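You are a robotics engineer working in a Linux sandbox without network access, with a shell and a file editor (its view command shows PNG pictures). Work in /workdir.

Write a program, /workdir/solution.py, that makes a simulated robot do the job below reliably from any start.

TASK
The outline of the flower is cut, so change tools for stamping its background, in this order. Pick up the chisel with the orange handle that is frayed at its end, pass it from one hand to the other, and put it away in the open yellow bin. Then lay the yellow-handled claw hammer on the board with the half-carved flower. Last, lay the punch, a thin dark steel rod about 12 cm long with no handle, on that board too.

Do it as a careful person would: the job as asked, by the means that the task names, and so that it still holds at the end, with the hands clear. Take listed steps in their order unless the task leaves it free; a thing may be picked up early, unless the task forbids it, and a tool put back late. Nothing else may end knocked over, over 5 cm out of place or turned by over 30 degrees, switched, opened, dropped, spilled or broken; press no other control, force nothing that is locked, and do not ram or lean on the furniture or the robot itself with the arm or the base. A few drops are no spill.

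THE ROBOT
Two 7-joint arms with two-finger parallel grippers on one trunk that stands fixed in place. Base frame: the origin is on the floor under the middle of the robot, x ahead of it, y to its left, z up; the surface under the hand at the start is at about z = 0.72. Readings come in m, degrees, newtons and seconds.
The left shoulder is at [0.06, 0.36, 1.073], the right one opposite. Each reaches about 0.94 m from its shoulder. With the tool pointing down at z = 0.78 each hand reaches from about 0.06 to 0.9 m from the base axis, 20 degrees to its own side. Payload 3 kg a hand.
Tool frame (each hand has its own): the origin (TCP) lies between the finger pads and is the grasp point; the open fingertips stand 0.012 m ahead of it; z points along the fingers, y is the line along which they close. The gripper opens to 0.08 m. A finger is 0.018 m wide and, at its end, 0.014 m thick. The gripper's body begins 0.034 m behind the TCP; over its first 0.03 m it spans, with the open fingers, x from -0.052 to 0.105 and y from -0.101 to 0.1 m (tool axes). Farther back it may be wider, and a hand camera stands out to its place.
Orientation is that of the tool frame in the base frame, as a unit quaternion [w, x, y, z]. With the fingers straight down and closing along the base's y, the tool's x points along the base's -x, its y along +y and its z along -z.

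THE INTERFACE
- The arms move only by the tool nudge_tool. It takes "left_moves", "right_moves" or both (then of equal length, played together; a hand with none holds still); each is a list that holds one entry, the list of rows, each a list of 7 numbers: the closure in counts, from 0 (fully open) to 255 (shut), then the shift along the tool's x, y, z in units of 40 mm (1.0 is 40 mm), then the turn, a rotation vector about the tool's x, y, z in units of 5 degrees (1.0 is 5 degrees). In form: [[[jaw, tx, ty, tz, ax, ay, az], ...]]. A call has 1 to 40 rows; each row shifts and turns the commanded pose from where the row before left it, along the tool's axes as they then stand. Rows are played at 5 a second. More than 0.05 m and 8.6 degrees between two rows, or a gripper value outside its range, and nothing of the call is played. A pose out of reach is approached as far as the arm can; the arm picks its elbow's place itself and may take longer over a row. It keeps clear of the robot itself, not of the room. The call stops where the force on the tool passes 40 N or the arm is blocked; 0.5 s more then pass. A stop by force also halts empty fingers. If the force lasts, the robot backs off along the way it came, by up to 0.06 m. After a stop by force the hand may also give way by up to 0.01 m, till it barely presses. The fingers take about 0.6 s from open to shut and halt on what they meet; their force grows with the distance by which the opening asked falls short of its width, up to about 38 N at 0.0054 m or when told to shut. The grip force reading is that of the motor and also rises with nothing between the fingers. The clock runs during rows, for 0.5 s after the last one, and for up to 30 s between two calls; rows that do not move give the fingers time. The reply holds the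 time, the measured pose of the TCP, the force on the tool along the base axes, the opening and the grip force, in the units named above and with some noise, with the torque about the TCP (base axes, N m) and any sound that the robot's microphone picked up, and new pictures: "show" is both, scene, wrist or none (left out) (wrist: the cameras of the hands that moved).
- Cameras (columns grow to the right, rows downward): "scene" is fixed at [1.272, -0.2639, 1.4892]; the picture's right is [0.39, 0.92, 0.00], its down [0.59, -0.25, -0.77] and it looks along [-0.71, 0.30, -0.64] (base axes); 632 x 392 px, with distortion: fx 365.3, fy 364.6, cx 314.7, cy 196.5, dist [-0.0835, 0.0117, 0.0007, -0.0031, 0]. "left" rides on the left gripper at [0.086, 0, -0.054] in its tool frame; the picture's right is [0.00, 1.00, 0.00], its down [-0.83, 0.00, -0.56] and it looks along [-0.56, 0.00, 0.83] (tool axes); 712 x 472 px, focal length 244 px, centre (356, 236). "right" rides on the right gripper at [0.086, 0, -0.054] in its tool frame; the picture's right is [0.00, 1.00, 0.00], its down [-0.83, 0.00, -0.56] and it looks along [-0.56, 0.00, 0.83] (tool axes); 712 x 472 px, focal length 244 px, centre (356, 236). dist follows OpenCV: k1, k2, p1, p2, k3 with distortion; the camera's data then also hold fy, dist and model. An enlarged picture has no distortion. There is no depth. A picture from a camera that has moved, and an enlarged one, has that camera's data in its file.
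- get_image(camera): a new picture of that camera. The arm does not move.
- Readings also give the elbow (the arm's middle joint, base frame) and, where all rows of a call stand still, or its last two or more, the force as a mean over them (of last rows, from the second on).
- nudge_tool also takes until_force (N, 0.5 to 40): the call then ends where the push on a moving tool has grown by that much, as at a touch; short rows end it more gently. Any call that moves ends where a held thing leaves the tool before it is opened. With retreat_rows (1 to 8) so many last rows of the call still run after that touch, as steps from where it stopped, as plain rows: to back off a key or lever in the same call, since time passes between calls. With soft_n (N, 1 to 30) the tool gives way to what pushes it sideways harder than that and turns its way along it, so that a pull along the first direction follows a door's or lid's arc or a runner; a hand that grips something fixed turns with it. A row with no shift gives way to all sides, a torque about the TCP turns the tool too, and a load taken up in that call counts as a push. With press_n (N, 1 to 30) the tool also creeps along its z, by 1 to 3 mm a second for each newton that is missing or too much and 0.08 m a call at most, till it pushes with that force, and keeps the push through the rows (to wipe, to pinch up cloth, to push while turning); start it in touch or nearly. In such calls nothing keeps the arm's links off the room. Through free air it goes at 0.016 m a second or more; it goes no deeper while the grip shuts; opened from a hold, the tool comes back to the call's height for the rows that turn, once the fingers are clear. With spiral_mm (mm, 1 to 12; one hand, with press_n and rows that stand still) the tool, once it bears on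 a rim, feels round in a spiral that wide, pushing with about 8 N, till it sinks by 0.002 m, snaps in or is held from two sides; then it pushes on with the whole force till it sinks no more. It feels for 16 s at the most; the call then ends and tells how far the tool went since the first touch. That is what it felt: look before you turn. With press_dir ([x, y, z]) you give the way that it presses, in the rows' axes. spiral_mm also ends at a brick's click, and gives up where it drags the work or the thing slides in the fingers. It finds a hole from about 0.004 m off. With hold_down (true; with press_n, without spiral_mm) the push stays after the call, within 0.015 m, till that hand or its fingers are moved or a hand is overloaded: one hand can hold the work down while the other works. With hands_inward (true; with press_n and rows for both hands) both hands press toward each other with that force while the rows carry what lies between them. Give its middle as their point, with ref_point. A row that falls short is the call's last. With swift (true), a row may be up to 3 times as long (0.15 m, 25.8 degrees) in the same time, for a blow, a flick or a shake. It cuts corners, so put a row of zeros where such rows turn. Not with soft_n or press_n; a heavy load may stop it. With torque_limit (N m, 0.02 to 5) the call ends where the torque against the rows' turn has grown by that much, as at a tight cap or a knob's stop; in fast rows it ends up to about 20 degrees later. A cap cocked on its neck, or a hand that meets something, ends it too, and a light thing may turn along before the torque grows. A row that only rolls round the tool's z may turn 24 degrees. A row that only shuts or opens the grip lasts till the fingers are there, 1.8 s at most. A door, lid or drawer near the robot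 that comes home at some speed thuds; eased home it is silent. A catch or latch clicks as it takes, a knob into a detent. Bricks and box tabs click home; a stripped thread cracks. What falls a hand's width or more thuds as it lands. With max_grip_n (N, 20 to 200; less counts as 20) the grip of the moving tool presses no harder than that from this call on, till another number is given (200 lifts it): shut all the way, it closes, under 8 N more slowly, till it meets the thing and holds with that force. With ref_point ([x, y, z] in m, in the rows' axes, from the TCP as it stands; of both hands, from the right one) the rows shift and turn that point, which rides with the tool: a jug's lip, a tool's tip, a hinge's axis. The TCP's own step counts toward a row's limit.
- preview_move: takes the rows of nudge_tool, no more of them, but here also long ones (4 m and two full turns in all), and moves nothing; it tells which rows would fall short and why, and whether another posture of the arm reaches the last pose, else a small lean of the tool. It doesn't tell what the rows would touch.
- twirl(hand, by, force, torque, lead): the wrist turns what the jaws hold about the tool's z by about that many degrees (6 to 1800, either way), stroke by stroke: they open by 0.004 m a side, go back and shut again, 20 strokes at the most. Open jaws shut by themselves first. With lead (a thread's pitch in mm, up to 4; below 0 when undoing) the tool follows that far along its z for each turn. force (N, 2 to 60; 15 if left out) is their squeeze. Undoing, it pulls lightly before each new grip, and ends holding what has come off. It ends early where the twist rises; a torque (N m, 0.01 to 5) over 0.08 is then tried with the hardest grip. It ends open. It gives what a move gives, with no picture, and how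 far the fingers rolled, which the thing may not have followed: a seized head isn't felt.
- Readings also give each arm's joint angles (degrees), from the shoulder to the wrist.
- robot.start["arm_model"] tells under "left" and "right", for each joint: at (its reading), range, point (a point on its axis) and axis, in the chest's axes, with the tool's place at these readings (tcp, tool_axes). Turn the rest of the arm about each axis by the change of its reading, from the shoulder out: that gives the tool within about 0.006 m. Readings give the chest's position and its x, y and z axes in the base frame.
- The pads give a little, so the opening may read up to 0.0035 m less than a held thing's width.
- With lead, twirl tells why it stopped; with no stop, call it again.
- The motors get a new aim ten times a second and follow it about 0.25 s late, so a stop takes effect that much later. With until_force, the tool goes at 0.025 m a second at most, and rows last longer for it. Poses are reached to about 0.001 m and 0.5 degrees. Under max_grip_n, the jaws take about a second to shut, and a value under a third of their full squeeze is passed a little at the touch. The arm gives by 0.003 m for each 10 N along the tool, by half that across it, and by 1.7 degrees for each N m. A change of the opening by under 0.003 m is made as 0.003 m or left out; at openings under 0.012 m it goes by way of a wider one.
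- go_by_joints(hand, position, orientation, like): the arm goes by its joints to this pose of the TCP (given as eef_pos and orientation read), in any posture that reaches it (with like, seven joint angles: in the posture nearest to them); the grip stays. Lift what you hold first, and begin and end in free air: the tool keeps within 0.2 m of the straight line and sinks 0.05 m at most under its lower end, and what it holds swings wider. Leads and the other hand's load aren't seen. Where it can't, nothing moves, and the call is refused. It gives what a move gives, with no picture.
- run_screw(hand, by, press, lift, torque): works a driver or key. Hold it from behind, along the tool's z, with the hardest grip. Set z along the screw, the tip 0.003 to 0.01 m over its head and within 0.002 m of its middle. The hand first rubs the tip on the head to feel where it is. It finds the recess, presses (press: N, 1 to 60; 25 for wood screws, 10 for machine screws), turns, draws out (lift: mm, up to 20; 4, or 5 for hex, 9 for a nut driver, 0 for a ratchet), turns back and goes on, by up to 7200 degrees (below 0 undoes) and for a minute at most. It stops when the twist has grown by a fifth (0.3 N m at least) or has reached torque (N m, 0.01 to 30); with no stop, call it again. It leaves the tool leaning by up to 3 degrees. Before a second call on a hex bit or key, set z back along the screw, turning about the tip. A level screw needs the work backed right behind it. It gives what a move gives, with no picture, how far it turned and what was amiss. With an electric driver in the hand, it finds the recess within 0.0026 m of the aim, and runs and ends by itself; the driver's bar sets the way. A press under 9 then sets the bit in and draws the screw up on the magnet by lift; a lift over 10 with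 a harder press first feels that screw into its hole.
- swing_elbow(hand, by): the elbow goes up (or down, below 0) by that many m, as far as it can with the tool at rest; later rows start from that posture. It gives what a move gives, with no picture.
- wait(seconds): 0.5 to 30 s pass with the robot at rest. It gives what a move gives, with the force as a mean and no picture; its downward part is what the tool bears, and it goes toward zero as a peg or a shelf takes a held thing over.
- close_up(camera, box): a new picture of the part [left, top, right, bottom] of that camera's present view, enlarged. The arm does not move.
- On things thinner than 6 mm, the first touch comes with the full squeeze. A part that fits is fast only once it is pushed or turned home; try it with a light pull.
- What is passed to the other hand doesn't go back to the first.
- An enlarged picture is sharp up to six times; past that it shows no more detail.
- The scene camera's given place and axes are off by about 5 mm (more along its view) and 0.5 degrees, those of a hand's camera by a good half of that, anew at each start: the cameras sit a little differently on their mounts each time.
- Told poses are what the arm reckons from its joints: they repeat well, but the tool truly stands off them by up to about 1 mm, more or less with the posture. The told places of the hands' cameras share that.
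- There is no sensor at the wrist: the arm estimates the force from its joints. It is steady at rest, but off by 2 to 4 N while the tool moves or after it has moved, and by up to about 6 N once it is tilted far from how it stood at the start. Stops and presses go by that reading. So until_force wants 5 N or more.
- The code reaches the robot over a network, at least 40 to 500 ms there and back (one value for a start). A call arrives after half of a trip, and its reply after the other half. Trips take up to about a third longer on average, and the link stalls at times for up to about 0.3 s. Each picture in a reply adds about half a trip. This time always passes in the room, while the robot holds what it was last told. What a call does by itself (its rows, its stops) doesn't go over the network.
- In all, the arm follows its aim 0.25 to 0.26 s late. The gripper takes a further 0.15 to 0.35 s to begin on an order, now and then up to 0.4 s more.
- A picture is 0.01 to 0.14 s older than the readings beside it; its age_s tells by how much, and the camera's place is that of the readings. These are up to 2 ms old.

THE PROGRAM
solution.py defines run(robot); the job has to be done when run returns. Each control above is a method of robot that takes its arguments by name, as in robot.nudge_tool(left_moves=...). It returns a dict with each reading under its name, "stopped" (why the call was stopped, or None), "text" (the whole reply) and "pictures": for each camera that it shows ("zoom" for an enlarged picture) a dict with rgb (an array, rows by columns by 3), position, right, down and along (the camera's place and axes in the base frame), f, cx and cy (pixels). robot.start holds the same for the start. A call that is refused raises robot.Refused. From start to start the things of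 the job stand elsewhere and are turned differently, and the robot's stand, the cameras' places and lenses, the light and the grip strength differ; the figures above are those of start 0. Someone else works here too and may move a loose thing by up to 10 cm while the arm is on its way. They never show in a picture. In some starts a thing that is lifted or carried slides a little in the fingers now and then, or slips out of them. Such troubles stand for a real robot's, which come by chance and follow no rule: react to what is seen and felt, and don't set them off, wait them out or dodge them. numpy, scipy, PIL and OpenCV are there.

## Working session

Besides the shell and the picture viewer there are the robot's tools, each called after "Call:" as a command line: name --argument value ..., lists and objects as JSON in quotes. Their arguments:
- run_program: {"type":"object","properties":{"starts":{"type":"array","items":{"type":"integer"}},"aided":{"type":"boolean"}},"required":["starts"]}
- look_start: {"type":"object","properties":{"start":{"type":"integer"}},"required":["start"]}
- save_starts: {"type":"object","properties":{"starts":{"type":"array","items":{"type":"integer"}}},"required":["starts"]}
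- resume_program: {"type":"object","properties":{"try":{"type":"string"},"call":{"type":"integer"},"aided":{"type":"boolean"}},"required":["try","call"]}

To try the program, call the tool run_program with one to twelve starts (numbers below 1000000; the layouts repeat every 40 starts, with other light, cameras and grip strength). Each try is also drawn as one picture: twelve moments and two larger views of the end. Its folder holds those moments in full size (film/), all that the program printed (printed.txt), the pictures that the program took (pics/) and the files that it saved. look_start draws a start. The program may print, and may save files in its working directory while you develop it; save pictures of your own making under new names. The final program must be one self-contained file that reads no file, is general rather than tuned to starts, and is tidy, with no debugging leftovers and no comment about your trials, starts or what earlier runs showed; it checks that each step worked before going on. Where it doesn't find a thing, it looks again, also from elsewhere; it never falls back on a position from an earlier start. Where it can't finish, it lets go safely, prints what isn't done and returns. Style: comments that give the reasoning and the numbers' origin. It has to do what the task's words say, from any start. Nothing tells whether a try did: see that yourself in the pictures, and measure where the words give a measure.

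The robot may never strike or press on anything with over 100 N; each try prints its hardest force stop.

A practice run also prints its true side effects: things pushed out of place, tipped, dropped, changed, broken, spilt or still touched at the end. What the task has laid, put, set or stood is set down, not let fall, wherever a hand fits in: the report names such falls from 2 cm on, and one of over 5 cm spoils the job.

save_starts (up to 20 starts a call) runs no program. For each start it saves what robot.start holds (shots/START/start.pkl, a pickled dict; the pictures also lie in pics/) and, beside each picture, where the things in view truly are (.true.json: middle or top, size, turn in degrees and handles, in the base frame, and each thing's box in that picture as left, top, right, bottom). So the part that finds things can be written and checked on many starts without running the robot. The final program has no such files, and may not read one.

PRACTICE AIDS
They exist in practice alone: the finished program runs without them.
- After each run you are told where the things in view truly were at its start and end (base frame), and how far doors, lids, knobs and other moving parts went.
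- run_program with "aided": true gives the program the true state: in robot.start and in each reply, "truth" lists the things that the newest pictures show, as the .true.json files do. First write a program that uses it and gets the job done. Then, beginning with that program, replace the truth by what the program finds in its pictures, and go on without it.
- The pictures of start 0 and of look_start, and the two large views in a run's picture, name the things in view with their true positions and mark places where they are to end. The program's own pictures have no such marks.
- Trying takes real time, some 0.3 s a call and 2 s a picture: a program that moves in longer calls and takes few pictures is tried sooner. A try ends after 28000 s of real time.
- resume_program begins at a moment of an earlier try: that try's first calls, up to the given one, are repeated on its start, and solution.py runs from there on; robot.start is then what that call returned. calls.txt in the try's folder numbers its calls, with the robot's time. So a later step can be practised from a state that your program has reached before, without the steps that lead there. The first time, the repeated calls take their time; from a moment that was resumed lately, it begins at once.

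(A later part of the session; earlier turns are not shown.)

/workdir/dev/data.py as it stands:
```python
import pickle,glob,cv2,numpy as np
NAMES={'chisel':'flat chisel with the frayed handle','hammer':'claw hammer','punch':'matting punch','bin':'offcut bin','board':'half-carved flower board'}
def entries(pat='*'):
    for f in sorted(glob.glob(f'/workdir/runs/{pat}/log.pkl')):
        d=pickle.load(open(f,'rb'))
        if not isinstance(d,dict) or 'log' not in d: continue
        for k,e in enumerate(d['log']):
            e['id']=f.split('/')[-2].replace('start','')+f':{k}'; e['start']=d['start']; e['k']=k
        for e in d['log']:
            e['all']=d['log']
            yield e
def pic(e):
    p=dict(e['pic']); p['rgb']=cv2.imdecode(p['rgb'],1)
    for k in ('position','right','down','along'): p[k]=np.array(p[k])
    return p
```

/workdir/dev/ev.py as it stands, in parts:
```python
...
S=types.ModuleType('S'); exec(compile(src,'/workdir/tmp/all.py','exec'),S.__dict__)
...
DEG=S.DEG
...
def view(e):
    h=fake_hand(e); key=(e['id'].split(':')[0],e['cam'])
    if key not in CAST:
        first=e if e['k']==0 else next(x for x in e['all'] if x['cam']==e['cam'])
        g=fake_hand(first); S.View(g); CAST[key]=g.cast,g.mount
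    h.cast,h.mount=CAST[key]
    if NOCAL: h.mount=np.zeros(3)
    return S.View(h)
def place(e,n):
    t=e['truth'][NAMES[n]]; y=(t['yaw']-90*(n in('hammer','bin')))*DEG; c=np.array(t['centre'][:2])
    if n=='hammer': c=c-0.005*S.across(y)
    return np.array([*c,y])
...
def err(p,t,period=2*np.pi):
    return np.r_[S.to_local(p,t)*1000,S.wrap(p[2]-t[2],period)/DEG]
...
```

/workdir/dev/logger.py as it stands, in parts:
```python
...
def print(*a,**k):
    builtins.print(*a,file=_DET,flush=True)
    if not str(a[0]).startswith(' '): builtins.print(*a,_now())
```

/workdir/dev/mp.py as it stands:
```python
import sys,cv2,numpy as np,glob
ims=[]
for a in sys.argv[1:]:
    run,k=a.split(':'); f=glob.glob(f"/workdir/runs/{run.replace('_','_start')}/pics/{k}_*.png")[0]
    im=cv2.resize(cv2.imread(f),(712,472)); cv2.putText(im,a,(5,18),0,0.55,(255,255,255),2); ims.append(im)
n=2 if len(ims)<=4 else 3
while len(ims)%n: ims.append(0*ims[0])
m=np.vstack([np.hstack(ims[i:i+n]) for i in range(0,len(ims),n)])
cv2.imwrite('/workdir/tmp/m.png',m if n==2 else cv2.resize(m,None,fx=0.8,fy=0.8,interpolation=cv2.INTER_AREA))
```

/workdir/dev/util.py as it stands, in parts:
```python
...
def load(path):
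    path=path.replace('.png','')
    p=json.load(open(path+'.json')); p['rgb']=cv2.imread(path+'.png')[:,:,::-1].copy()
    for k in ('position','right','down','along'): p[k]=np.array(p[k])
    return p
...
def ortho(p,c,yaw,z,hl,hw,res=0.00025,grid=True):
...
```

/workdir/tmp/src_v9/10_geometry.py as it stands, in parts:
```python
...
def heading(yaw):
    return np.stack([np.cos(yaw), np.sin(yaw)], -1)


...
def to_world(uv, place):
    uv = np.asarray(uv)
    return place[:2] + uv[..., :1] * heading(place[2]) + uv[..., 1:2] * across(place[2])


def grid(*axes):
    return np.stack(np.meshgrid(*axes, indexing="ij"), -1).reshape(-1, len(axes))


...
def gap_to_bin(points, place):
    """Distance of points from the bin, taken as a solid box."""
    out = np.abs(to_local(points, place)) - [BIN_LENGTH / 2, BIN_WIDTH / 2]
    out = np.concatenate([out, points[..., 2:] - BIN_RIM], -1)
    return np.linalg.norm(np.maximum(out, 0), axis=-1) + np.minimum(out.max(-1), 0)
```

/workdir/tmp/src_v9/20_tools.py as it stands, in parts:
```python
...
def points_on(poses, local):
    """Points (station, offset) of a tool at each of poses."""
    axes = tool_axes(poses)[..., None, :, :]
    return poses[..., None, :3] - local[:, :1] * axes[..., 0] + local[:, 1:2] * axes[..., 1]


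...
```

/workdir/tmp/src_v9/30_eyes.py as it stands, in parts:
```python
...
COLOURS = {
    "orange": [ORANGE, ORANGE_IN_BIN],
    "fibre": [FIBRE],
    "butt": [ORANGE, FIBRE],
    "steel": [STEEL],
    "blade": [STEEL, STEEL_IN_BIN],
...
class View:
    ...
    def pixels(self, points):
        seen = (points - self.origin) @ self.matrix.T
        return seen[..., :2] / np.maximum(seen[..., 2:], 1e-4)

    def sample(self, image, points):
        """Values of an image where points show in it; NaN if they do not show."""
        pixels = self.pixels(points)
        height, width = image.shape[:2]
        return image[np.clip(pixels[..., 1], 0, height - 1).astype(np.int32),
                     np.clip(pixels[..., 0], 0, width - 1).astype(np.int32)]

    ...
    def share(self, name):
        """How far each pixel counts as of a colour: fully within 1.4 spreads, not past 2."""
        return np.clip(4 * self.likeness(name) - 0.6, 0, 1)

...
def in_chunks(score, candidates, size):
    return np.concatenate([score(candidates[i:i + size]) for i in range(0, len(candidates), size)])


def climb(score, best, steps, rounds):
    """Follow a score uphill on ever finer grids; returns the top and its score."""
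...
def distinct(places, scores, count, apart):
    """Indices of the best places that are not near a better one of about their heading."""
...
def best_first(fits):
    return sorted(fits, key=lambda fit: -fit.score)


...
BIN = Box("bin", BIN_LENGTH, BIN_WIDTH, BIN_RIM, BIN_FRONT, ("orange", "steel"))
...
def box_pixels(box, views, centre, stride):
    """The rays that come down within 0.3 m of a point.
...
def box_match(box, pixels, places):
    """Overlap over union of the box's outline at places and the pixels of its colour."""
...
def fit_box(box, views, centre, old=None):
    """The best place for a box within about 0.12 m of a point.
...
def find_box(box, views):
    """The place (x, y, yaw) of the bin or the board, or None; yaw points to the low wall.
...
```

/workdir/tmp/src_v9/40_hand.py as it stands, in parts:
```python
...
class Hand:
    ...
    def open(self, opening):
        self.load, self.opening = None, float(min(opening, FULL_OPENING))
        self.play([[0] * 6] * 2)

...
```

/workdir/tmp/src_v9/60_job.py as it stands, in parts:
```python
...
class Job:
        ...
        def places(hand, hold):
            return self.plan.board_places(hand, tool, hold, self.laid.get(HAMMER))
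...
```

```bash
cd /workdir; grep -E "MOVED.*(gouge|narrow|offcut|half-carved)" runs/0[23]*/detail.txt | cut -c1-170; grep -H "_box bin" runs/0[23]*/detail.txt | awk '{s=$0; sub(/.*err/,"",s); gsub(/[][]/,"",s); split(s,a," "); if(a[3]>90||a[3]<-90) print}' | cut -c1-150; cat dev/ev.py | head -60
```

```text
runs/021_start101/detail.txt:   MOVED offcut bin [0.593, 0.182, 0.783] 167.0 -> [0.589, 0.175, 0.783] 170.0 0
runs/022_start63/detail.txt:   MOVED offcut bin [0.554, 0.285, 0.783] -84.0 -> [0.545, 0.286, 0.783] -85.0 0
runs/022_start63/detail.txt:   MOVED offcut bin [0.545, 0.286, 0.783] -85.0 -> [0.485, 0.286, 0.783] -85.0 0
runs/022_start63/detail.txt:   MOVED offcut bin [0.485, 0.286, 0.783] -85.0 -> [0.544, 0.285, 0.783] -85.0 0
runs/022_start63/detail.txt:   MOVED offcut bin [0.544, 0.285, 0.783] -85.0 -> [0.545, 0.236, 0.783] -85.0 0
runs/022_start63/detail.txt:   MOVED offcut bin [0.545, 0.236, 0.783] -85.0 -> [0.545, 0.286, 0.783] -85.0 0
runs/022_start64/detail.txt:   MOVED offcut bin [0.565, 0.316, 0.783] -98.0 -> [0.558, 0.318, 0.783] -95.0 0
runs/022_start64/detail.txt:   MOVED offcut bin [0.558, 0.318, 0.783] -95.0 -> [0.498, 0.319, 0.783] -95.0 0
runs/022_start64/detail.txt:   MOVED offcut bin [0.498, 0.319, 0.783] -95.0 -> [0.559, 0.319, 0.783] -95.0 0
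runs/022_start64/detail.txt:   MOVED offcut bin [0.559, 0.319, 0.783] -95.0 -> [0.559, 0.268, 0.783] -95.0 0
runs/022_start64/detail.txt:   MOVED offcut bin [0.559, 0.268, 0.783] -95.0 -> [0.559, 0.319, 0.783] -95.0 0
runs/023_start61/detail.txt:   MOVED offcut bin [0.593, 0.182, 0.783] 167.0 -> [0.59, 0.177, 0.783] 169.0 0
runs/023_start67/detail.txt:   MOVED half-carved flower board [0.596, -0.256, 0.729] -91.0 -> [0.593, -0.259, 0.729] -90.0 0
runs/023_start67/detail.txt:   MOVED gouge [0.846, 0.403, 0.732] -179.0 -> [0.818, 0.473, 0.733] -173.0 123
runs/023_start67/detail.txt:   MOVED narrow chisel [0.881, 0.451, 0.732] -174.0 -> [0.867, 0.505, 0.732] -166.0 114
runs/024_start147/detail.txt:   MOVED offcut bin [0.657, 0.243, 0.783] -97.0 -> [0.657, 0.239, 0.783] -95.0 0
runs/024_start92/detail.txt:   MOVED half-carved flower board [0.472, -0.227, 0.729] -91.0 -> [0.464, -0.232, 0.729] -88.0 0
runs/027_start212/detail.txt:   MOVED half-carved flower board [0.472, -0.227, 0.729] -91.0 -> [0.479, -0.226, 0.729] -93.0 0
runs/028_start225/detail.txt:   MOVED offcut bin [0.478, 0.318, 0.783] -67.0 -> [0.453, 0.392, 0.783] -96.0 0
runs/031_start239/detail.txt:   MOVED offcut bin [0.533, 0.243, 0.783] 178.0 -> [0.532, 0.236, 0.783] 179.0 0
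runs/033_start248/detail.txt:   MOVED half-carved flower board [0.529, -0.39, 0.729] 94.0 -> [0.524, -0.39, 0.729] 95.0 0
runs/026_start77/detail.txt:  find_box bin [0.508 0.271 1.808] err [ -19.6    0.9 -179.4] t=10 pic 3
runs/028_start225/detail.txt:  follow_box bin [ 0.473  0.389 -0.128] err [-20.5   0.6 178.7] t=245 pic 27
runs/028_start225/detail.txt:  follow_box bin [ 0.478  0.393 -0.125] err [-25.2  -3.9 178.8] t=253 pic 28
runs/028_start230/detail.txt:  find_box bin [0.392 0.216 0.218] err [   1.7    3.1 -178.5] t=8 pic 3
runs/029_start230/detail.txt:  find_box bin [0.385 0.214 0.199] err [   8.7    4.7 -179.6] t=120 pic 3
runs/031_start237/detail.txt:  find_box bin [0.507 0.277 1.789] err [-25.5   0.3 179.5] t=9 pic 3
runs/034_start259/detail.txt:  follow_box bin [0.5   0.233 0.47 ] err [  2.   -4.3 180. ] t=165 pic 22
import sys,types,importlib.util,glob,time
sys.path[:0]=['/workdir','/workdir/dev']
from data import *
src=''.join(open(f).read() for f in sorted(glob.glob('/workdir/src/[0-6]*.py')))
S=types.ModuleType('S'); exec(compile(src,'/workdir/tmp/all.py','exec'),S.__dict__)
open('/workdir/tmp/all.py','w').write(src)
DEG=S.DEG
def fake_hand(e):
    h=e['hands'][e['cam']=='right']
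    return types.SimpleNamespace(cast=None,mount=None,picture=lambda:pic(e),pose=h['pose'],axes=S.tool_axes(h['pose']),width=h['width'],hold=h['hold'] and S.Hold(*h['hold']),load=h['load'] and getattr(S,h['load'].upper()))
CAST={}; NOCAL=[]
def view(e):
    h=fake_hand(e); key=(e['id'].split(':')[0],e['cam'])
    if key not in CAST:
        first=e if e['k']==0 else next(x for x in e['all'] if x['cam']==e['cam'])
        g=fake_hand(first); S.View(g); CAST[key]=g.cast,g.mount
    h.cast,h.mount=CAST[key]
    if NOCAL: h.mount=np.zeros(3)
    return S.View(h)
def place(e,n):
    t=e['truth'][NAMES[n]]; y=(t['yaw']-90*(n in('hammer','bin')))*DEG; c=np.array(t['centre'][:2])
    if n=='hammer': c=c-0.005*S.across(y)
    return np.array([*c,y])
def support(e):
    plan=S.Planner([])
    plan.bin,plan.board=(e['bin'],e['board']) if e.get('bin') is not None else (place(e,'bin'),place(e,'board'))
    return plan.support
def err(p,t,period=2*np.pi):
    return np.r_[S.to_local(p,t)*1000,S.wrap(p[2]-t[2],period)/DEG]
def draw(v,rgb,tool,pose,col=(0,255,0)):
    for r in tool.rods:
        if r.colour:
            q=v.pixels(S.points_on(pose,np.array([r.start,r.end]))).astype(int)
            cv2.line(rgb,tuple(map(int,q[0])),tuple(map(int,q[1])),col,1); cv2.circle(rgb,tuple(map(int,q[0])),2,col,1)
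np.set_printoptions(precision=2,suppress=True,linewidth=200)
def job_at(e):
    """A Job whose hands stand as in a log entry."""
    from scipy.spatial.transform import Rotation
    robot=types.SimpleNamespace(start=dict(e['start']),Refused=Exception)
    job=S.Job(robot)
    for h,d in zip(job.hands,e['hands']):
        r=h.readings; r[h.name+'_joint angles']=np.degrees(d['q']); r[h.name+'_eef_pos']=d['pose'][:3]; r[h.name+'_grip_width']=d['width']
        r[h.name+'_orientation']=np.roll(Rotation.from_matrix(S.tool_axes(d['pose'])).as_quat(),1)
        if d['load']: h.load=getattr(S,d['load'].upper()); h.hold=S.Hold(*d['hold'])
    job.plan.bin,job.plan.board=e['bin'],e['board']
    return job
```

```bash
cd /workdir; python3 dev/mp.py 039_437:002 039_437:004 039_437:007 039_437:009
```

```text
(no output)
```

View /workdir/tmp/m.png

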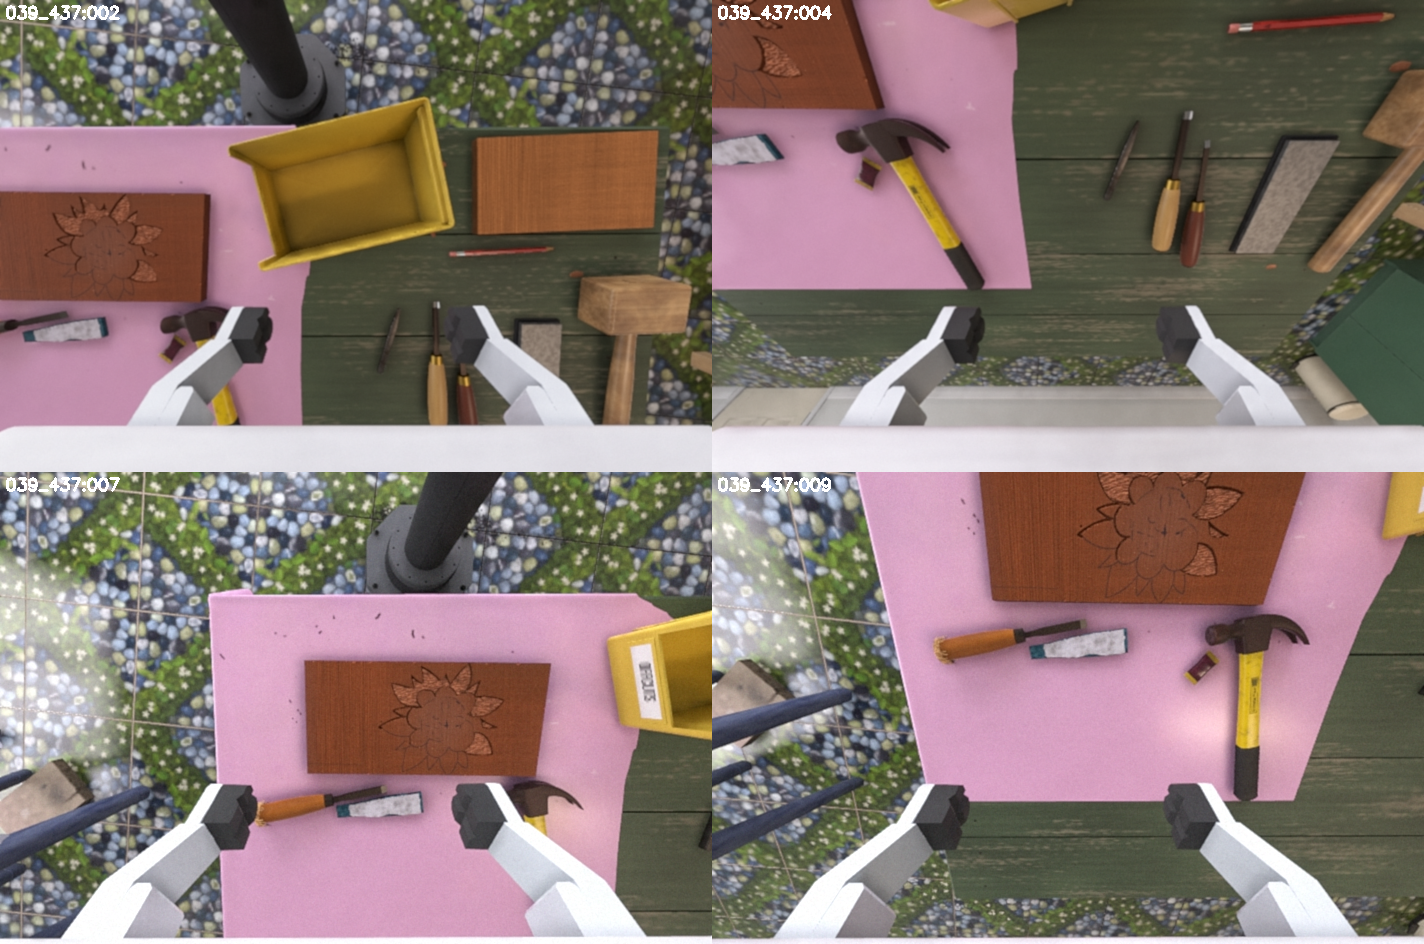

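```bash
cd /workdir; nproc; cat > tmp/lab.py <<'EOF'
import sys; sys.path.insert(0,'/workdir/dev')
from ev import *
# colours of non-yellow pixels on the bin's front wall, and the sweet's
L=[];W=[];Y=[];seen=set()
for e in entries('03*'):
    if e['k']>8: continue
    v=view(e); b=place(e,'bin')
    n=S.heading(b[2]); 
    if (v.origin[:2]-b[:2])@n>0.25:
        P=np.column_stack([S.to_world(S.grid([0.116],np.linspace(-0.035,0.035,9)),b),np.full(9,0.758)])
        c=v.sample(v.colour,P); c=c[np.isfinite(c[:,0])]
        if len(c): L.append(np.median(c,0))
    t=e['truth'].get('wrapped sweet')
    if t and 'wrapped sweet' in e['seen']:
        if not seen: print(t); seen.add(1)
        c=v.sample(v.colour,np.array(t['centre'])[None]+[0,0,0.003])
        if np.isfinite(c).all(): W.append(c[0])
L=np.array(L);W=np.array(W)
print(len(L),np.percentile(L,[5,25,50,75,95],axis=0)); print(len(W),np.percentile(W,[5,25,50,75,95],axis=0))
EOF
python3 tmp/lab.py
```

```text
2
{'name': 'wrapped sweet', 'centre': [0.721, 0.002, 0.726], 'size': [0.049, 0.026, 0.011], 'yaw': 140.0, 'tilt': 0, 'foot_top_z': [0.72, 0.731]}
12 [[-0.01  0.    5.01]
 [ 0.03  0.02  5.15]
 [ 0.05  0.03  5.23]
 [ 0.08  0.08  5.36]
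 [ 0.11  0.24  5.46]]
175 [[ 0.22 -0.16  3.61]
 [ 0.38 -0.13  3.74]
 [ 0.52 -0.1   3.86]
 [ 0.56  0.02  4.11]
 [ 0.6   0.12  4.72]]
```

```bash
cd /workdir; cat > tmp/binfit.py <<'EOF'
import sys; sys.path.insert(0,'/workdir/dev')
from ev import *
import os
mode=sys.argv[1]
S.COLOURS['label']=[((0.05,0.05,5.25),(0.08,0.13,0.35))]
if mode!='old': S.BIN=S.BIN._replace(hidden_by=('orange','steel','label'))
out=[]
for e in entries('0[23]*'):
    if e['k']==3 and 'survey' in e['why'] and all('survey' in x['why'] for x in e['all'][:4]):
        key=tuple(e['truth']['offcut bin']['centre'])
        if sum(o[2]==key for o in out)>=2: continue
        vs=[view(x) for x in e['all'][:4]]
        p=S.find_box(S.BIN,vs); r=err(p,place(e,'bin')) if p is not None else np.full(3,np.nan)
        out.append((e['id'],r,key))
        if not (np.abs(r)<[8,8,4]).all(): print(mode,e['id'],r,flush=True)
R=np.array([o[1] for o in out]); ok=np.abs(R[:,2])<90
print(mode,len(R),'flips',(~ok).sum(),'mean',R[ok].mean(0),'sd',R[ok].std(0),'max',np.abs(R[ok]).max(0))
EOF
export OMP_NUM_THREADS=1 OPENBLAS_NUM_THREADS=1; (time python3 tmp/binfit.py old) > tmp/o1.txt 2>&1 & python3 tmp/binfit.py new > tmp/o2.txt 2>&1; wait; cat tmp/o1.txt tmp/o2.txt
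```

```text
old 023_62:3 [-6.51 11.27 -4.11]
old 026_77:3 [-21.38   1.28 178.06]
old 027_216:3 [ -0.2  -11.31  -3.82]
old 028_230:3 [   3.88   -0.66 -179.94]
old 029_230:3 [   4.9    -0.32 -179.62]
old 031_237:3 [-24.55   0.09 179.49]
old 83 flips 4 mean [ 0.38 -0.11 -0.15] sd [2.07 2.58 0.85] max [ 6.51 11.31  4.11]

real	6m5.716s
user	5m55.883s
sys	0m3.512s
new 023_62:3 [-6.1  12.53 -3.76]
new 026_77:3 [-21.38   1.28 178.06]
new 027_216:3 [ -0.2  -11.31  -3.82]
new 028_222:3 [15.77 43.93 81.27]
new 028_230:3 [   3.88   -0.66 -179.94]
new 029_230:3 [   4.9    -0.32 -179.62]
new 031_237:3 [-24.55   0.09 179.49]
new 83 flips 4 mean [0.5  0.33 0.88] sd [2.73 5.54 9.14] max [15.77 43.93 81.27]
```

```bash
cd /workdir; cat > tmp/binfit2.py <<'EOF'
import sys; sys.path.insert(0,'/workdir/dev')
from ev import *
ims=[]
for run in ('031_start237','028_start230','027_start216','023_start62'):
    es=list(entries(run))[:4]; vs=[view(x) for x in es]; t=place(es[3],'bin')
    p=S.find_box(S.BIN,vs)
    px=S.box_pixels(S.BIN,vs,t[:2],4); sc=lambda P:S.box_match(S.BIN,px,P)
    top=S.climb(sc,t,[0.004,0.004,0.03],10)
    print(run,'found',err(p,t),sc(p[None]),'truth',sc(t[None]),'near truth',err(top.where,t),round(top.score,3))
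    row=[]
    for v,e in zip(vs[:3],es):
        im=np.nan_to_num(v.share('bin'))[...,None]*np.array([0,120,0])+0.6*pic(e)['rgb'][:,:,::-1]
        im=np.clip(im,0,255).astype(np.uint8).copy()
        for z in (S.TABLE,S.BIN_RIM):
            c=S.to_world(np.array([[1,1],[1,-1],[-1,-1],[-1,1]])*[0.1175,0.075],t)
            q=v.pixels(np.column_stack([c,np.full(4,z)]))
            if np.abs(q).max()<3000: cv2.polylines(im,[q.astype(np.int32)],True,(0,0,255),1)
        row.append(im[:330])
    ims.append(np.hstack(row))
cv2.imwrite('tmp/m.png',cv2.resize(np.vstack(ims),None,fx=0.75,fy=0.75,interpolation=cv2.INTER_AREA))
EOF
python3 tmp/binfit2.py
```

```text
031_start237 found [-24.55   0.09 179.49] [0.85] truth [0.85] near truth [-1.91  0.06 -0.86] 0.864
028_start230 found [   3.88   -0.66 -179.94] [0.93] truth [0.93] near truth [ 0.89 -0.68 -0.43] 0.937
027_start216 found [ -0.2  -11.31  -3.82] [0.89] truth [0.88] near truth [ 0.89 -6.52 -0.86] 0.891
023_start62 found [-6.51 11.27 -4.11] [0.88] truth [0.86] near truth [ 0.36 11.41 -0.86] 0.892
```

View /workdir/tmp/m.png

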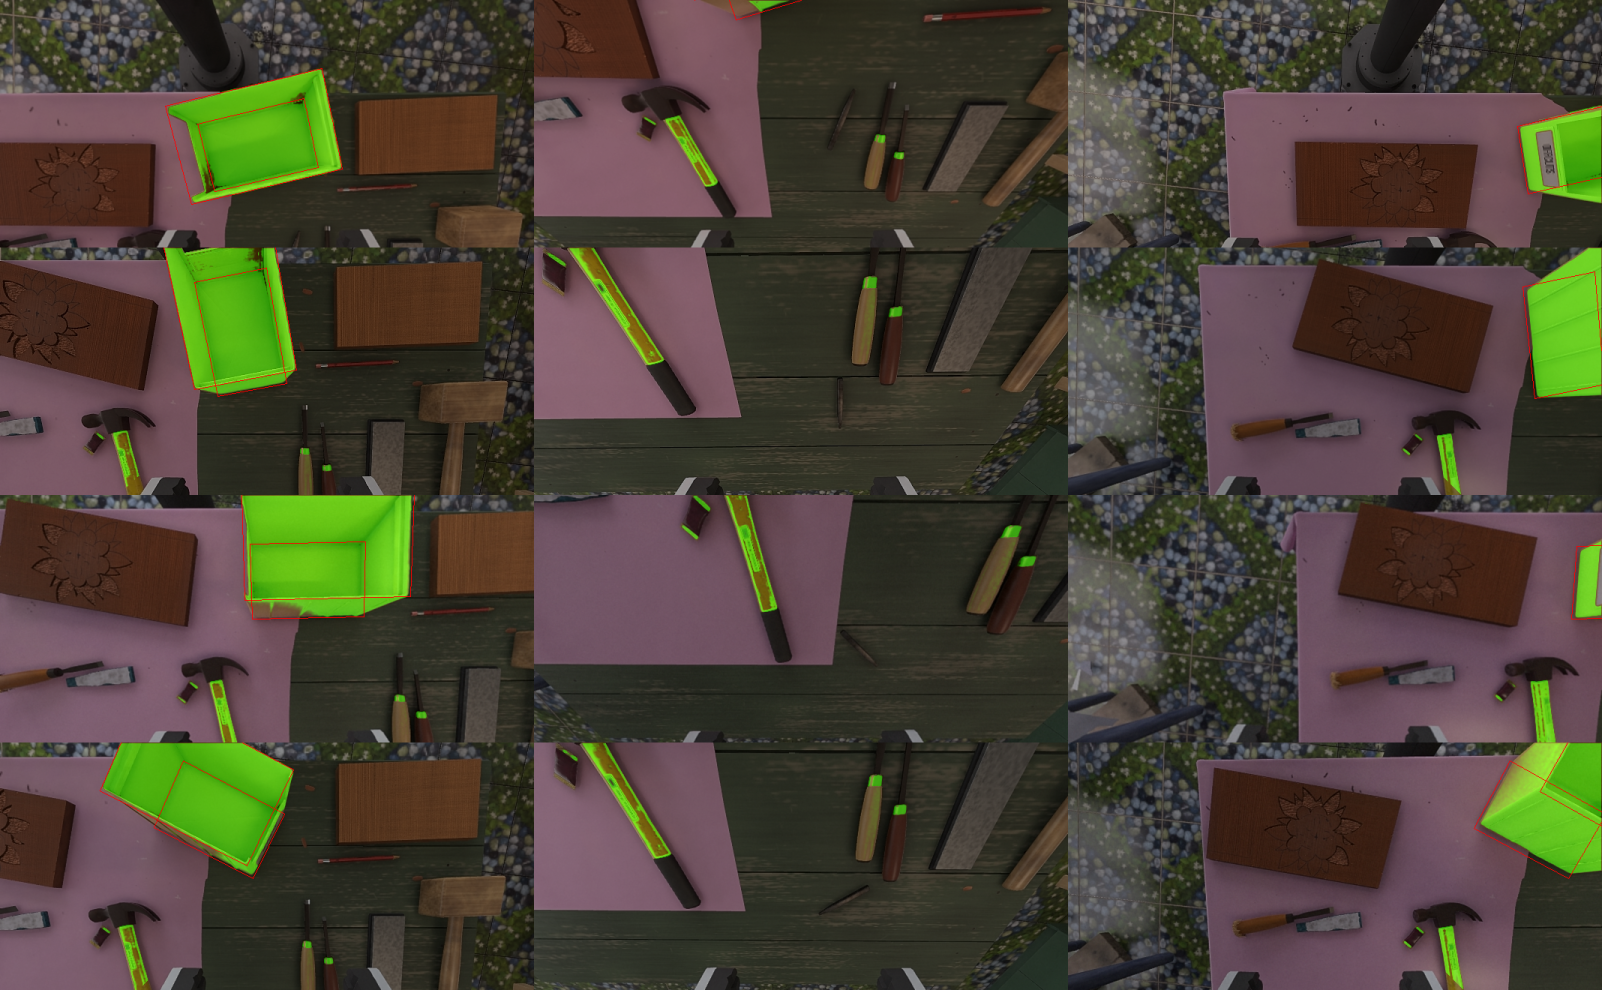

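```bash
cd /workdir; cat > tmp/bincache.py <<'EOF'
import sys; sys.path.insert(0,'/workdir/dev')
from ev import *
part=int(sys.argv[1]); out=[]; cnt={}
runs=sorted(glob.glob('/workdir/runs/0[23]*/log.pkl'))[part::2]
def add(kind,e,vs,centre,old):
    px=[[a.astype(np.float32) for a in S.box_pixels(S.BIN,vs,centre,s)] for s in (12,4)]
    out.append(dict(kind=kind,id=e['id'],px=px,centre=centre,old=old,t=place(e,'bin')))
for f in runs:
  for e in entries(f.split('/')[-2]):
    if 'offcut bin' not in e['truth']: continue
    t=place(e,'bin'); key=tuple(np.round(t,2)); A=e['all']
    if e['k']==3 and all('survey' in x['why'] for x in A[:4]):
        cnt[key]=cnt.get(key,0)+1
        if cnt[key]>1: continue
        vs=[view(x) for x in A[:4]]
        spots=S.grid(*(np.arange(lo,hi,0.02) for lo,hi in S.BENCH),[(S.BIN_RIM+S.TABLE)/2])
        seen=np.fmax.reduce([v.sample(v.share('bin'),spots) for v in vs])
        around=(np.linalg.norm(spots[:,None]-spots[seen>0.5],axis=-1)<0.1).sum(1)
        add('survey',e,vs,spots[S.distinct(spots,around,1,0.2)[0]][:2],None)
    elif e['why'].startswith('two_views<search') and 'offcut bin' in e['seen'] and e['bin'] is not None:
        v=view(e); g=S.gap_to_bin(np.array([*v.origin[:2],S.TABLE]),t)
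        if g<0.16 and cnt.get((key,g<0.03),0)<2:
            cnt[key,g<0.03]=cnt.get((key,g<0.03),0)+1
            add('over' if g<0.03 else 'beside',e,[view(A[e['k']-1]),v],e['bin'][:2],e['bin'])
pickle.dump(out,open(f'/workdir/tmp/bincache{part}.pkl','wb')); print(len(out))
EOF
export OMP_NUM_THREADS=1 OPENBLAS_NUM_THREADS=1; python3 tmp/bincache.py 0 & python3 tmp/bincache.py 1; wait; ls -la tmp/bincache*.pkl
```

```text
136
134
-rw-r--r-- 1 agent agent 98543701 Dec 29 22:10 tmp/bincache0.pkl
-rw-r--r-- 1 agent agent 97088640 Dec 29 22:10 tmp/bincache1.pkl
```

```bash
cd /workdir; cat > tmp/binfit3.py <<'EOF'
import sys,time; sys.path.insert(0,'/workdir/dev')
from ev import *
mode=sys.argv[1]
C=sum((pickle.load(open(f'/workdir/tmp/bincache{p}.pkl','rb')) for p in (0,1)),[])
def fit(c):
    centre,old=c['centre'],c['old']
    def score(px): return lambda P:S.box_match(S.BIN,px,P)-(0 if old is None else np.linalg.norm(P[:,:2]-old[:2],axis=1))
    sh=np.linspace(-0.12,0.12,9); places=S.grid(centre[0]+sh,centre[1]+sh,np.arange(0,360,15)*DEG)
    coarse,fine=map(score,c['px'])
    starts=list(places[S.distinct(places,S.in_chunks(coarse,places,200),2,0.1)])
    if old is not None: starts.append(old)
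    st=[0.015,0.015,0.1]
    if mode=='old':
        starts+=[s+[0,0,np.pi] for s in starts]
        return S.best_first(S.climb(fine,s,st,12) for s in starts)[0]
    best=S.best_first(S.climb(fine,s,st,12) for s in starts)[0]
    starts=[best.where+[*(d*S.heading(best.where[2])),t] for d in (-0.02,0,0.02) for t in (0,np.pi)]
    return S.best_first(S.climb(fine,s,[0.006,0.006,0.04],12) for s in starts)[0]
R={};t0=time.time()
for c in C:
    f=fit(c); r=err(f.where,c['t']); R.setdefault(c['kind'],[]).append([*r,f.score])
    if not (np.abs(r)<[9,9,4]).all(): print(mode,c['kind'],c['id'],r,round(f.score,2),'old',None if c['old'] is None else err(c['old'],c['t']))
for k,r in R.items():
    r=np.array(r); ok=(np.abs(r[:,2])<90)&(r[:,3]>0.66); print(mode,k,len(r),'bad',(~ok).sum(),'sd',r[ok,:3].std(0),'max',np.abs(r[ok,:3]).max(0))
print(round((time.time()-t0)/len(C),2),'s each')
EOF
export OMP_NUM_THREADS=1 OPENBLAS_NUM_THREADS=1; python3 tmp/binfit3.py old > tmp/o1.txt 2>&1 & python3 tmp/binfit3.py new > tmp/o2.txt 2>&1; wait; cat tmp/o1.txt tmp/o2.txt
```

```text
Still running in the background as job /tmp/bash_jobs.1000/d8de93067080 (pid 12543).
```

```bash
cd /workdir; cat /tmp/bash_jobs.1000/d8de93067080/rc 2>/dev/null; pgrep -af binfit; cat tmp/o1.txt tmp/o2.txt; cmp solution.py tmp/solution_v9.py && echo "solution.py is v9"
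```

```text
0
old beside 023_59:14 [ -3.42   0.27 154.  ] 0.0 old [-3.42  0.27  1.  ]
old beside 023_59:26 [  4.57  -2.59 179.34] 0.95 old [-3.42  0.27  1.  ]
old survey 023_62:3 [ 0.96 11.4  -0.31] 0.88 old None
old over 024_80:46 [-2.64 15.85  1.18] 0.87 old [ 2.14 -2.35  1.58]
old beside 024_84:14 [-0.95 -0.13 10.  ] 0.0 old [-0.95 -0.13  0.1 ]
old beside 024_93:40 [  5.17   1.3  179.46] 0.88 old [1.42 0.36 0.  ]
old beside 026_77:16 [ 1.98 -1.71 77.  ] 0.0 old [ 1.98 -1.71 -0.33]
old beside 026_85:20 [  4.2   -5.22 179.63] 0.98 old [-0.33 -2.38  0.7 ]
old beside 026_87:26 [  5.68  -0.91 178.85] 0.94 old [-1.09  1.46  0.2 ]
old beside 026_89:14 [ 114.03 -232.13 -104.22] 0.15 old [ 1.12 -2.38  0.37]
old beside 027_210:26 [  3.48  -2.31 179.51] 0.92 old [0.39 0.52 0.81]
old beside 028_224:20 [  3.64  -2.34 179.32] 0.94 old [-1.93 -3.13  0.3 ]
old beside 028_226:18 [18.29 -6.63 -2.94] 0.75 old [-2.3   2.64  0.51]
old beside 028_232:33 [ -5.12  -5.85 179.93] 0.92 old [-0.92  0.52 -0.16]
old beside 031_244:13 [-6.8  10.6  -5.67] 0.84 old [-6.36  4.02 -0.74]
old beside 033_247:26 [  4.83   0.69 179.52] 0.88 old [-1.03 -2.27 -0.48]
old beside 033_247:30 [-3.96 -9.67 -5.49] 0.86 old [-1.03 -2.27 -0.48]
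old beside 034_259:43 [  2.06   2.79 154.  ] 0.0 old [2.06 2.79 0.23]
old beside 023_107:14 [  5.03  -5.18 177.69] 0.77 old [-0.31 -0.16 -0.61]
old beside 023_58:24 [-9.03 -3.93  1.11] 0.89 old [-0.88  0.13 -0.5 ]
old beside 024_72:14 [-0.61  4.32 48.  ] 0.0 old [-0.61  4.32  0.05]
old beside 024_83:14 [ -3.87  -6.5  125.  ] 0.0 old [-3.87 -6.5  -0.01]
old beside 026_75:14 [3.61 3.92 5.  ] 0.0 old [ 3.61  3.92 -0.06]
old beside 026_84:14 [-0.59  0.36 10.  ] 0.0 old [-0.59  0.36 -0.08]
old beside 026_93:38 [   4.59    2.94 -179.46] 0.88 old [1.3  0.59 0.04]
old beside 027_211:32 [-10.65 -11.35   8.9 ] 0.52 old [0.16 0.33 0.22]
old beside 027_214:18 [ 8.7   5.53 -6.54] 0.65 old [ 3.86  3.37 -0.45]
old beside 027_89:15 [ 4.82 -1.82 15.62] 0.0 old [ 4.82 -1.82 -0.85]
old beside 028_229:26 [  -5.08   -6.67 -179.4 ] 0.98 old [-1.57  0.19  0.82]
old beside 028_234:14 [  1.29  -2.81 179.2 ] 0.89 old [ 1.05 -0.48 -0.8 ]
old beside 028_234:20 [   7.27    0.88 -180.  ] 0.92 old [ 1.05 -0.48 -0.8 ]
old beside 031_237:15 [-2.31  0.79 77.  ] 0.0 old [-2.31  0.79  0.21]
old beside 031_243:14 [  4.87  -0.51 124.  ] 0.0 old [ 4.87 -0.51 -1.33]
old beside 031_245:24 [  2.31  -1.6  179.67] 0.98 old [ 2.97 -1.36 -1.18]
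old beside 034_260:14 [  -1.01   -4.63 -180.  ] 0.0 old [-1.01 -4.63  0.09]
old beside 034_264:18 [-121.1  -195.32 -156.64] 0.3 old [-0.14  1.56  0.07]
old beside 034_264:24 [  3.86  -1.67 179.41] 0.95 old [-0.14  1.56  0.07]
old survey 66 bad 0 sd [2.1  2.27 0.63] max [ 5.09 11.4   1.94]
old over 109 bad 0 sd [1.56 2.19 0.63] max [ 5.53 15.85  2.38]
old beside 95 bad 33 sd [4.67 3.59 1.38] max [18.29 10.6   5.67]
2.81 s each
new beside 023_59:14 [ -3.42   0.27 154.  ] 0.0 old [-3.42  0.27  1.  ]
new beside 023_59:26 [  3.9   -2.89 178.99] 0.95 old [-3.42  0.27  1.  ]
new survey 023_62:3 [ 1.   11.31 -0.35] 0.88 old None
new over 024_80:46 [-2.54 15.81  1.17] 0.87 old [ 2.14 -2.35  1.58]
new beside 024_84:14 [-0.95 -0.13 10.  ] 0.0 old [-0.95 -0.13  0.1 ]
new beside 024_93:40 [  4.67   0.36 178.75] 0.88 old [1.42 0.36 0.  ]
new beside 026_77:16 [ 1.98 -1.71 77.  ] 0.0 old [ 1.98 -1.71 -0.33]
new beside 026_85:20 [  4.17  -5.23 179.67] 0.98 old [-0.33 -2.38  0.7 ]
new beside 026_87:26 [  5.27  -0.64 179.02] 0.94 old [-1.09  1.46  0.2 ]
new beside 026_89:14 [ 111.15 -229.1  -102.43] 0.15 old [ 1.12 -2.38  0.37]
new beside 027_210:26 [  3.06  -2.27 179.55] 0.92 old [0.39 0.52 0.81]
new beside 028_224:20 [  3.74  -2.31 179.32] 0.94 old [-1.93 -3.13  0.3 ]
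new beside 028_226:18 [18.25 -6.62 -2.94] 0.75 old [-2.3   2.64  0.51]
new beside 028_232:33 [ -5.11  -5.84 179.93] 0.92 old [-0.92  0.52 -0.16]
new beside 031_244:13 [-6.68 10.46 -5.72] 0.84 old [-6.36  4.02 -0.74]
new beside 033_247:26 [  5.01   0.62 179.45] 0.88 old [-1.03 -2.27 -0.48]
new beside 033_247:30 [-3.74 -8.82 -6.5 ] 0.86 old [-1.03 -2.27 -0.48]
new beside 034_259:43 [  2.06   2.79 154.  ] 0.0 old [2.06 2.79 0.23]
new beside 023_107:14 [  4.99  -5.25 177.79] 0.77 old [-0.31 -0.16 -0.61]
new beside 024_72:14 [-0.61  4.32 48.  ] 0.0 old [-0.61  4.32  0.05]
new beside 024_83:14 [ -3.87  -6.5  125.  ] 0.0 old [-3.87 -6.5  -0.01]
new beside 026_75:14 [3.61 3.92 5.  ] 0.0 old [ 3.61  3.92 -0.06]
new beside 026_84:14 [-0.59  0.36 10.  ] 0.0 old [-0.59  0.36 -0.08]
new beside 026_93:38 [   4.34    2.93 -179.46] 0.88 old [1.3  0.59 0.04]
new beside 027_211:32 [-9.51 -8.83  7.18] 0.53 old [0.16 0.33 0.22]
new beside 027_214:18 [ 8.46  5.96 -6.37] 0.66 old [ 3.86  3.37 -0.45]
new beside 027_89:15 [ 4.82 -1.82 15.62] 0.0 old [ 4.82 -1.82 -0.85]
new beside 028_229:26 [  -5.04   -6.64 -179.39] 0.98 old [-1.57  0.19  0.82]
new beside 028_234:14 [  1.34  -2.84 179.18] 0.89 old [ 1.05 -0.48 -0.8 ]
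new beside 028_234:20 [   7.23    1.23 -179.99] 0.92 old [ 1.05 -0.48 -0.8 ]
new beside 031_237:15 [-2.31  0.79 77.  ] 0.0 old [-2.31  0.79  0.21]
new beside 031_243:14 [  4.87  -0.51 124.  ] 0.0 old [ 4.87 -0.51 -1.33]
new beside 031_245:24 [  2.32  -1.6  179.69] 0.98 old [ 2.97 -1.36 -1.18]
new beside 034_260:14 [  -1.01   -4.63 -180.  ] 0.0 old [-1.01 -4.63  0.09]
new beside 034_264:18 [-120.95 -194.87 -156.43] 0.31 old [-0.14  1.56  0.07]
new beside 034_264:24 [  3.76  -1.61 179.4 ] 0.95 old [-0.14  1.56  0.07]
new survey 66 bad 0 sd [2.16 2.26 0.64] max [ 5.32 11.31  1.86]
new over 109 bad 0 sd [1.58 2.18 0.6 ] max [ 5.89 15.81  2.32]
new beside 95 bad 33 sd [4.68 3.59 1.43] max [18.25 10.46  6.5 ]
4.31 s each
solution.py is v9
```

```bash
cd /workdir; cat > tmp/binfit4.py <<'EOF'
import sys; sys.path.insert(0,'/workdir/dev')
from ev import *
for run in ('031_start237','026_start77','028_start230','027_start216','023_start62'):
    es=list(entries(run))[:4]; vs=[view(x) for x in es]; t=place(es[3],'bin')
    spots=S.grid(*(np.arange(lo,hi,0.02) for lo,hi in S.BENCH),[(S.BIN_RIM+S.TABLE)/2])
    seen=np.fmax.reduce([v.sample(v.share('bin'),spots) for v in vs])
    around=(np.linalg.norm(spots[:,None]-spots[seen>0.5],axis=-1)<0.1).sum(1)
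    fits=[]
    for p in spots[S.distinct(spots,around,3,0.2)]:
        f=S.fit_box(S.BIN,vs,p[:2]); fits.append(f); print(run,'patch off',round(np.linalg.norm(p[:2]-t[:2]),2),err(f.where,t),round(f.score,3))
    f=S.fit_box(S.BIN,vs,S.best_first(fits)[0].where[:2]); print('   centred',err(f.where,t),round(f.score,3))
EOF
timeout 500 python3 tmp/binfit4.py
```

```text
031_start237 patch off 0.02 [-2.18 -0.27 -0.69] 0.865
031_start237 patch off 0.34 [ 38.6  -41.75 -75.7 ] 0.537
031_start237 patch off 0.19 [-24.55   0.09 179.49] 0.927
   centred [-2.13 -0.76 -0.86] 0.864
026_start77 patch off 0.02 [-0.6   0.33 -1.94] 0.854
026_start77 patch off 0.34 [ 38.6  -41.75 -75.7 ] 0.543
026_start77 patch off 0.19 [-21.38   1.28 178.06] 0.928
   centred [-0.62  0.58 -1.94] 0.854
028_start230 patch off 0.04 [ 1.65 -0.7   0.42] 0.933
028_start230 patch off 0.17 [   3.88   -0.66 -179.94] 0.935
028_start230 patch off 0.34 [ -59.82  -35.23 -106.73] 0.585
   centred [ 2.55 -1.36 -0.3 ] 0.938
027_start216 patch off 0.05 [ 1.62 -5.72 -1.54] 0.908
027_start216 patch off 0.17 [ -0.2  -11.31  -3.82] 0.934
027_start216 patch off 0.34 [ 39.1  -51.69  91.19] 0.435
   centred [-0.13 -7.56 -0.2 ] 0.898
023_start62 patch off 0.05 [ 0.96 11.4  -0.31] 0.883
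023_start62 patch off 0.15 [-6.51 11.27 -4.11] 0.919
023_start62 patch off 0.33 [-26.88   6.5  -13.62] 0.532
   centred [-1.9  11.52 -1.03] 0.897
```

```bash
cd /workdir; cat dev/ed.py; cat > tmp/sw.py <<'EOF'
import sys; sys.path.insert(0,'/workdir/dev')
from ev import *
import util
ims=[]
for e in entries('034*'):
    t=e['truth'].get('wrapped sweet')
    if t and 'close_in' in e['why'] and 'wrapped sweet' in e['seen']:
        v=view(e)
        if v.origin[2]<0.9 and np.linalg.norm(v.origin[:2]-t['centre'][:2])<0.08:
            p=pic(e); p['position']=v.origin
            ims.append(util.ortho(p,t['centre'],t['yaw'],0.727,0.04,0.03,0.0002))
    if len(ims)==6: break
cv2.imwrite('tmp/m.png',np.vstack([np.hstack([i[:300,:400] for i in ims[k:k+3]]) for k in (0,3)]) if len(ims)==6 else np.hstack(ims)); print(len(ims))
EOF
timeout 500 python3 tmp/sw.py
```

```text
def sub(p,*pairs):
    s=open(p).read()
    for a,b in zip(pairs[::2],pairs[1::2]):
        assert s.count(a)==1,(p,s.count(a),a)
        s=s.replace(a,b)
    open(p,'w').write(s)
def cut(p,a,b,new):
    s=open(p).read(); assert s.count(a)==1,(a,s.count(a)); i=s.index(a); j=s.index(b,i) if b else len(s)
    open(p,'w').write(s[:i]+new+s[j:])Traceback (most recent call last):
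  File "/workdir/tmp/sw.py", line 13, in <module>
    cv2.imwrite('tmp/m.png',np.vstack([np.hstack([i[:300,:400] for i in ims[k:k+3]]) for k in (0,3)]) if len(ims)==6 else np.hstack(ims)); print(len(ims))
                                                                                                                          ~~~~~~~~~^^^^^
    return _nx.concatenate(arrs, 1, dtype=dtype, casting=casting)
           ~~~~~~~~~~~~~~~^^^^^^^^^^^^^^^^^^^^^^^^^^^^^^^^^^^^^^^
ValueError: need at least one array to concatenate
```

View /workdir/tmp/m.png

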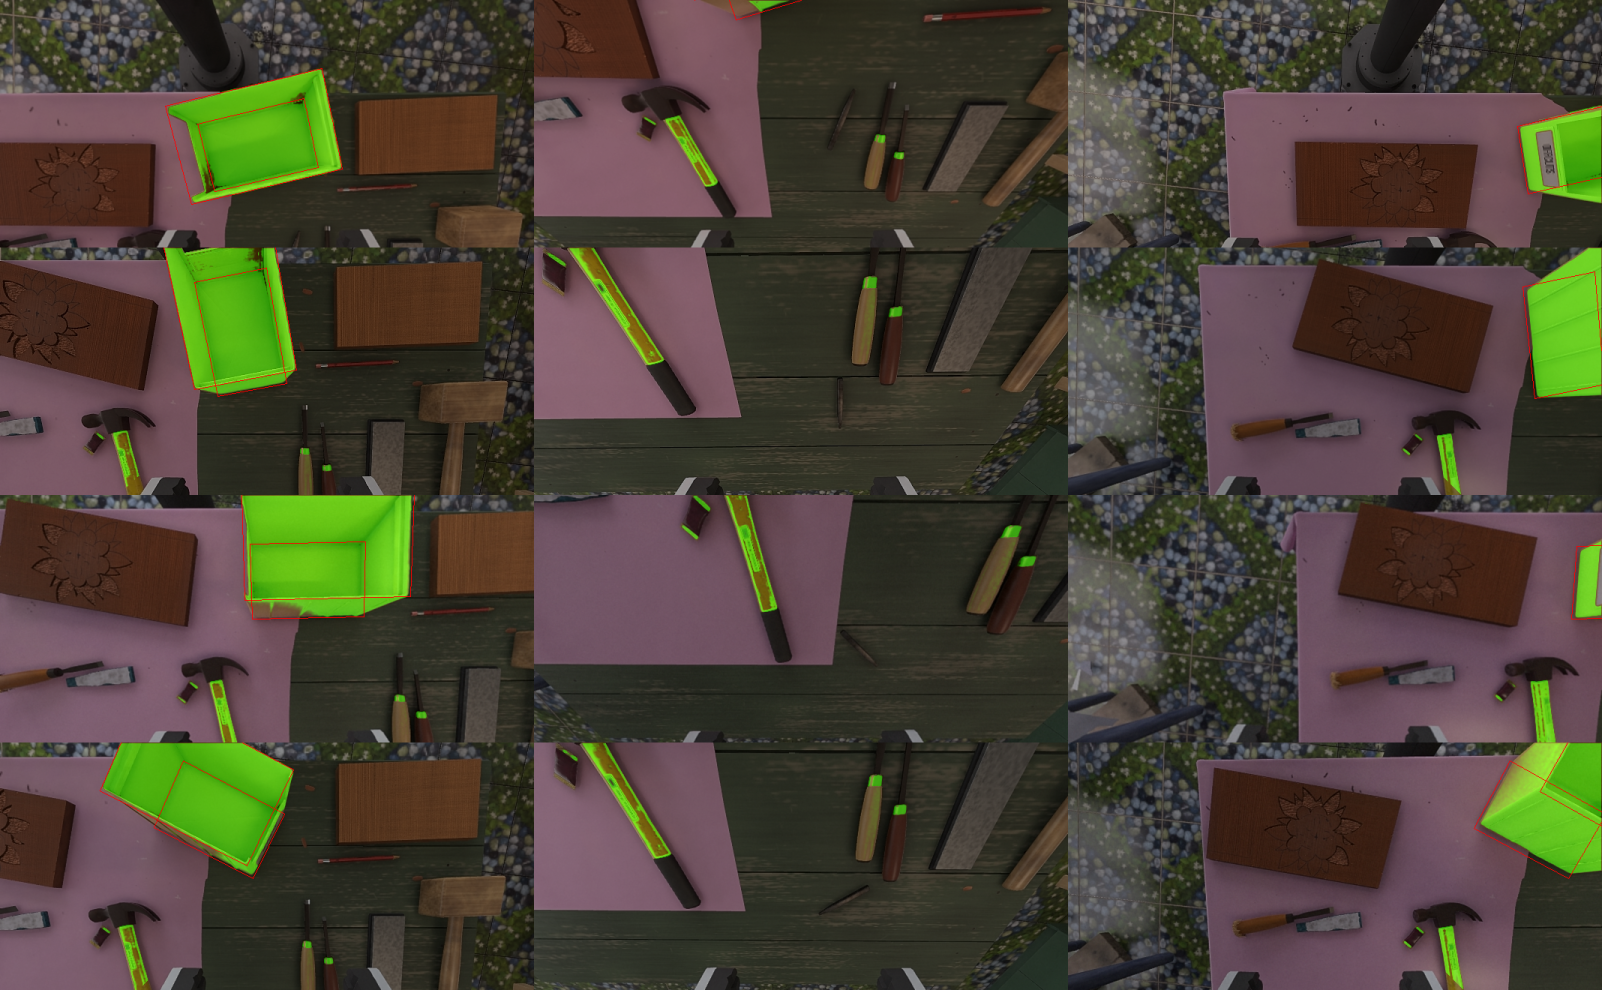

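```bash
cd /workdir; cat > tmp/sw.py <<'EOF'
import sys; sys.path.insert(0,'/workdir/dev')
from ev import *
import util
ims=[]; got=set(); B=[];E=[]
for e in entries('03*'):
    t=e['truth'].get('wrapped sweet'); run=e['id'].split(':')[0]
    if t and 'close_in' in e['why'] and 'wrapped sweet' in e['seen'] and run not in got:
        v=view(e)
        if np.linalg.norm(v.origin-t['centre'])<0.2:
            got.add(run); p=pic(e); p['position']=v.origin
            ims.append(util.ortho(p,t['centre'],t['yaw'],0.727,0.04,0.03,0.0002)[:300,:400])
            pose=np.array([*t['centre'],t['yaw']*DEG,0])
            B.append(v.sample(v.colour,S.points_on(pose,S.grid([-0.01,0,0.01],[-0.005,0,0.005])))); E.append(v.sample(v.colour,S.points_on(pose,S.grid([-0.0215,0.0215],[-0.006,0,0.006]))))
cv2.imwrite('tmp/m.png',np.vstack([np.hstack(ims[k:k+3]) for k in (0,3)])); print(len(ims))
for X in (B,E): print(np.nanpercentile(np.vstack(X),[10,30,50,70,90],axis=0))
EOF
timeout 500 python3 tmp/sw.py
```

```text
37
[[ 0.52 -0.17  3.61]
 [ 0.57 -0.15  3.7 ]
 [ 0.59 -0.14  3.76]
 [ 0.62 -0.12  3.8 ]
 [ 0.65 -0.08  3.92]]
[[0.17 0.58 4.56]
 [0.2  0.71 4.69]
 [0.22 0.85 4.8 ]
 [0.23 0.95 4.92]
 [0.24 1.01 5.02]]
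```

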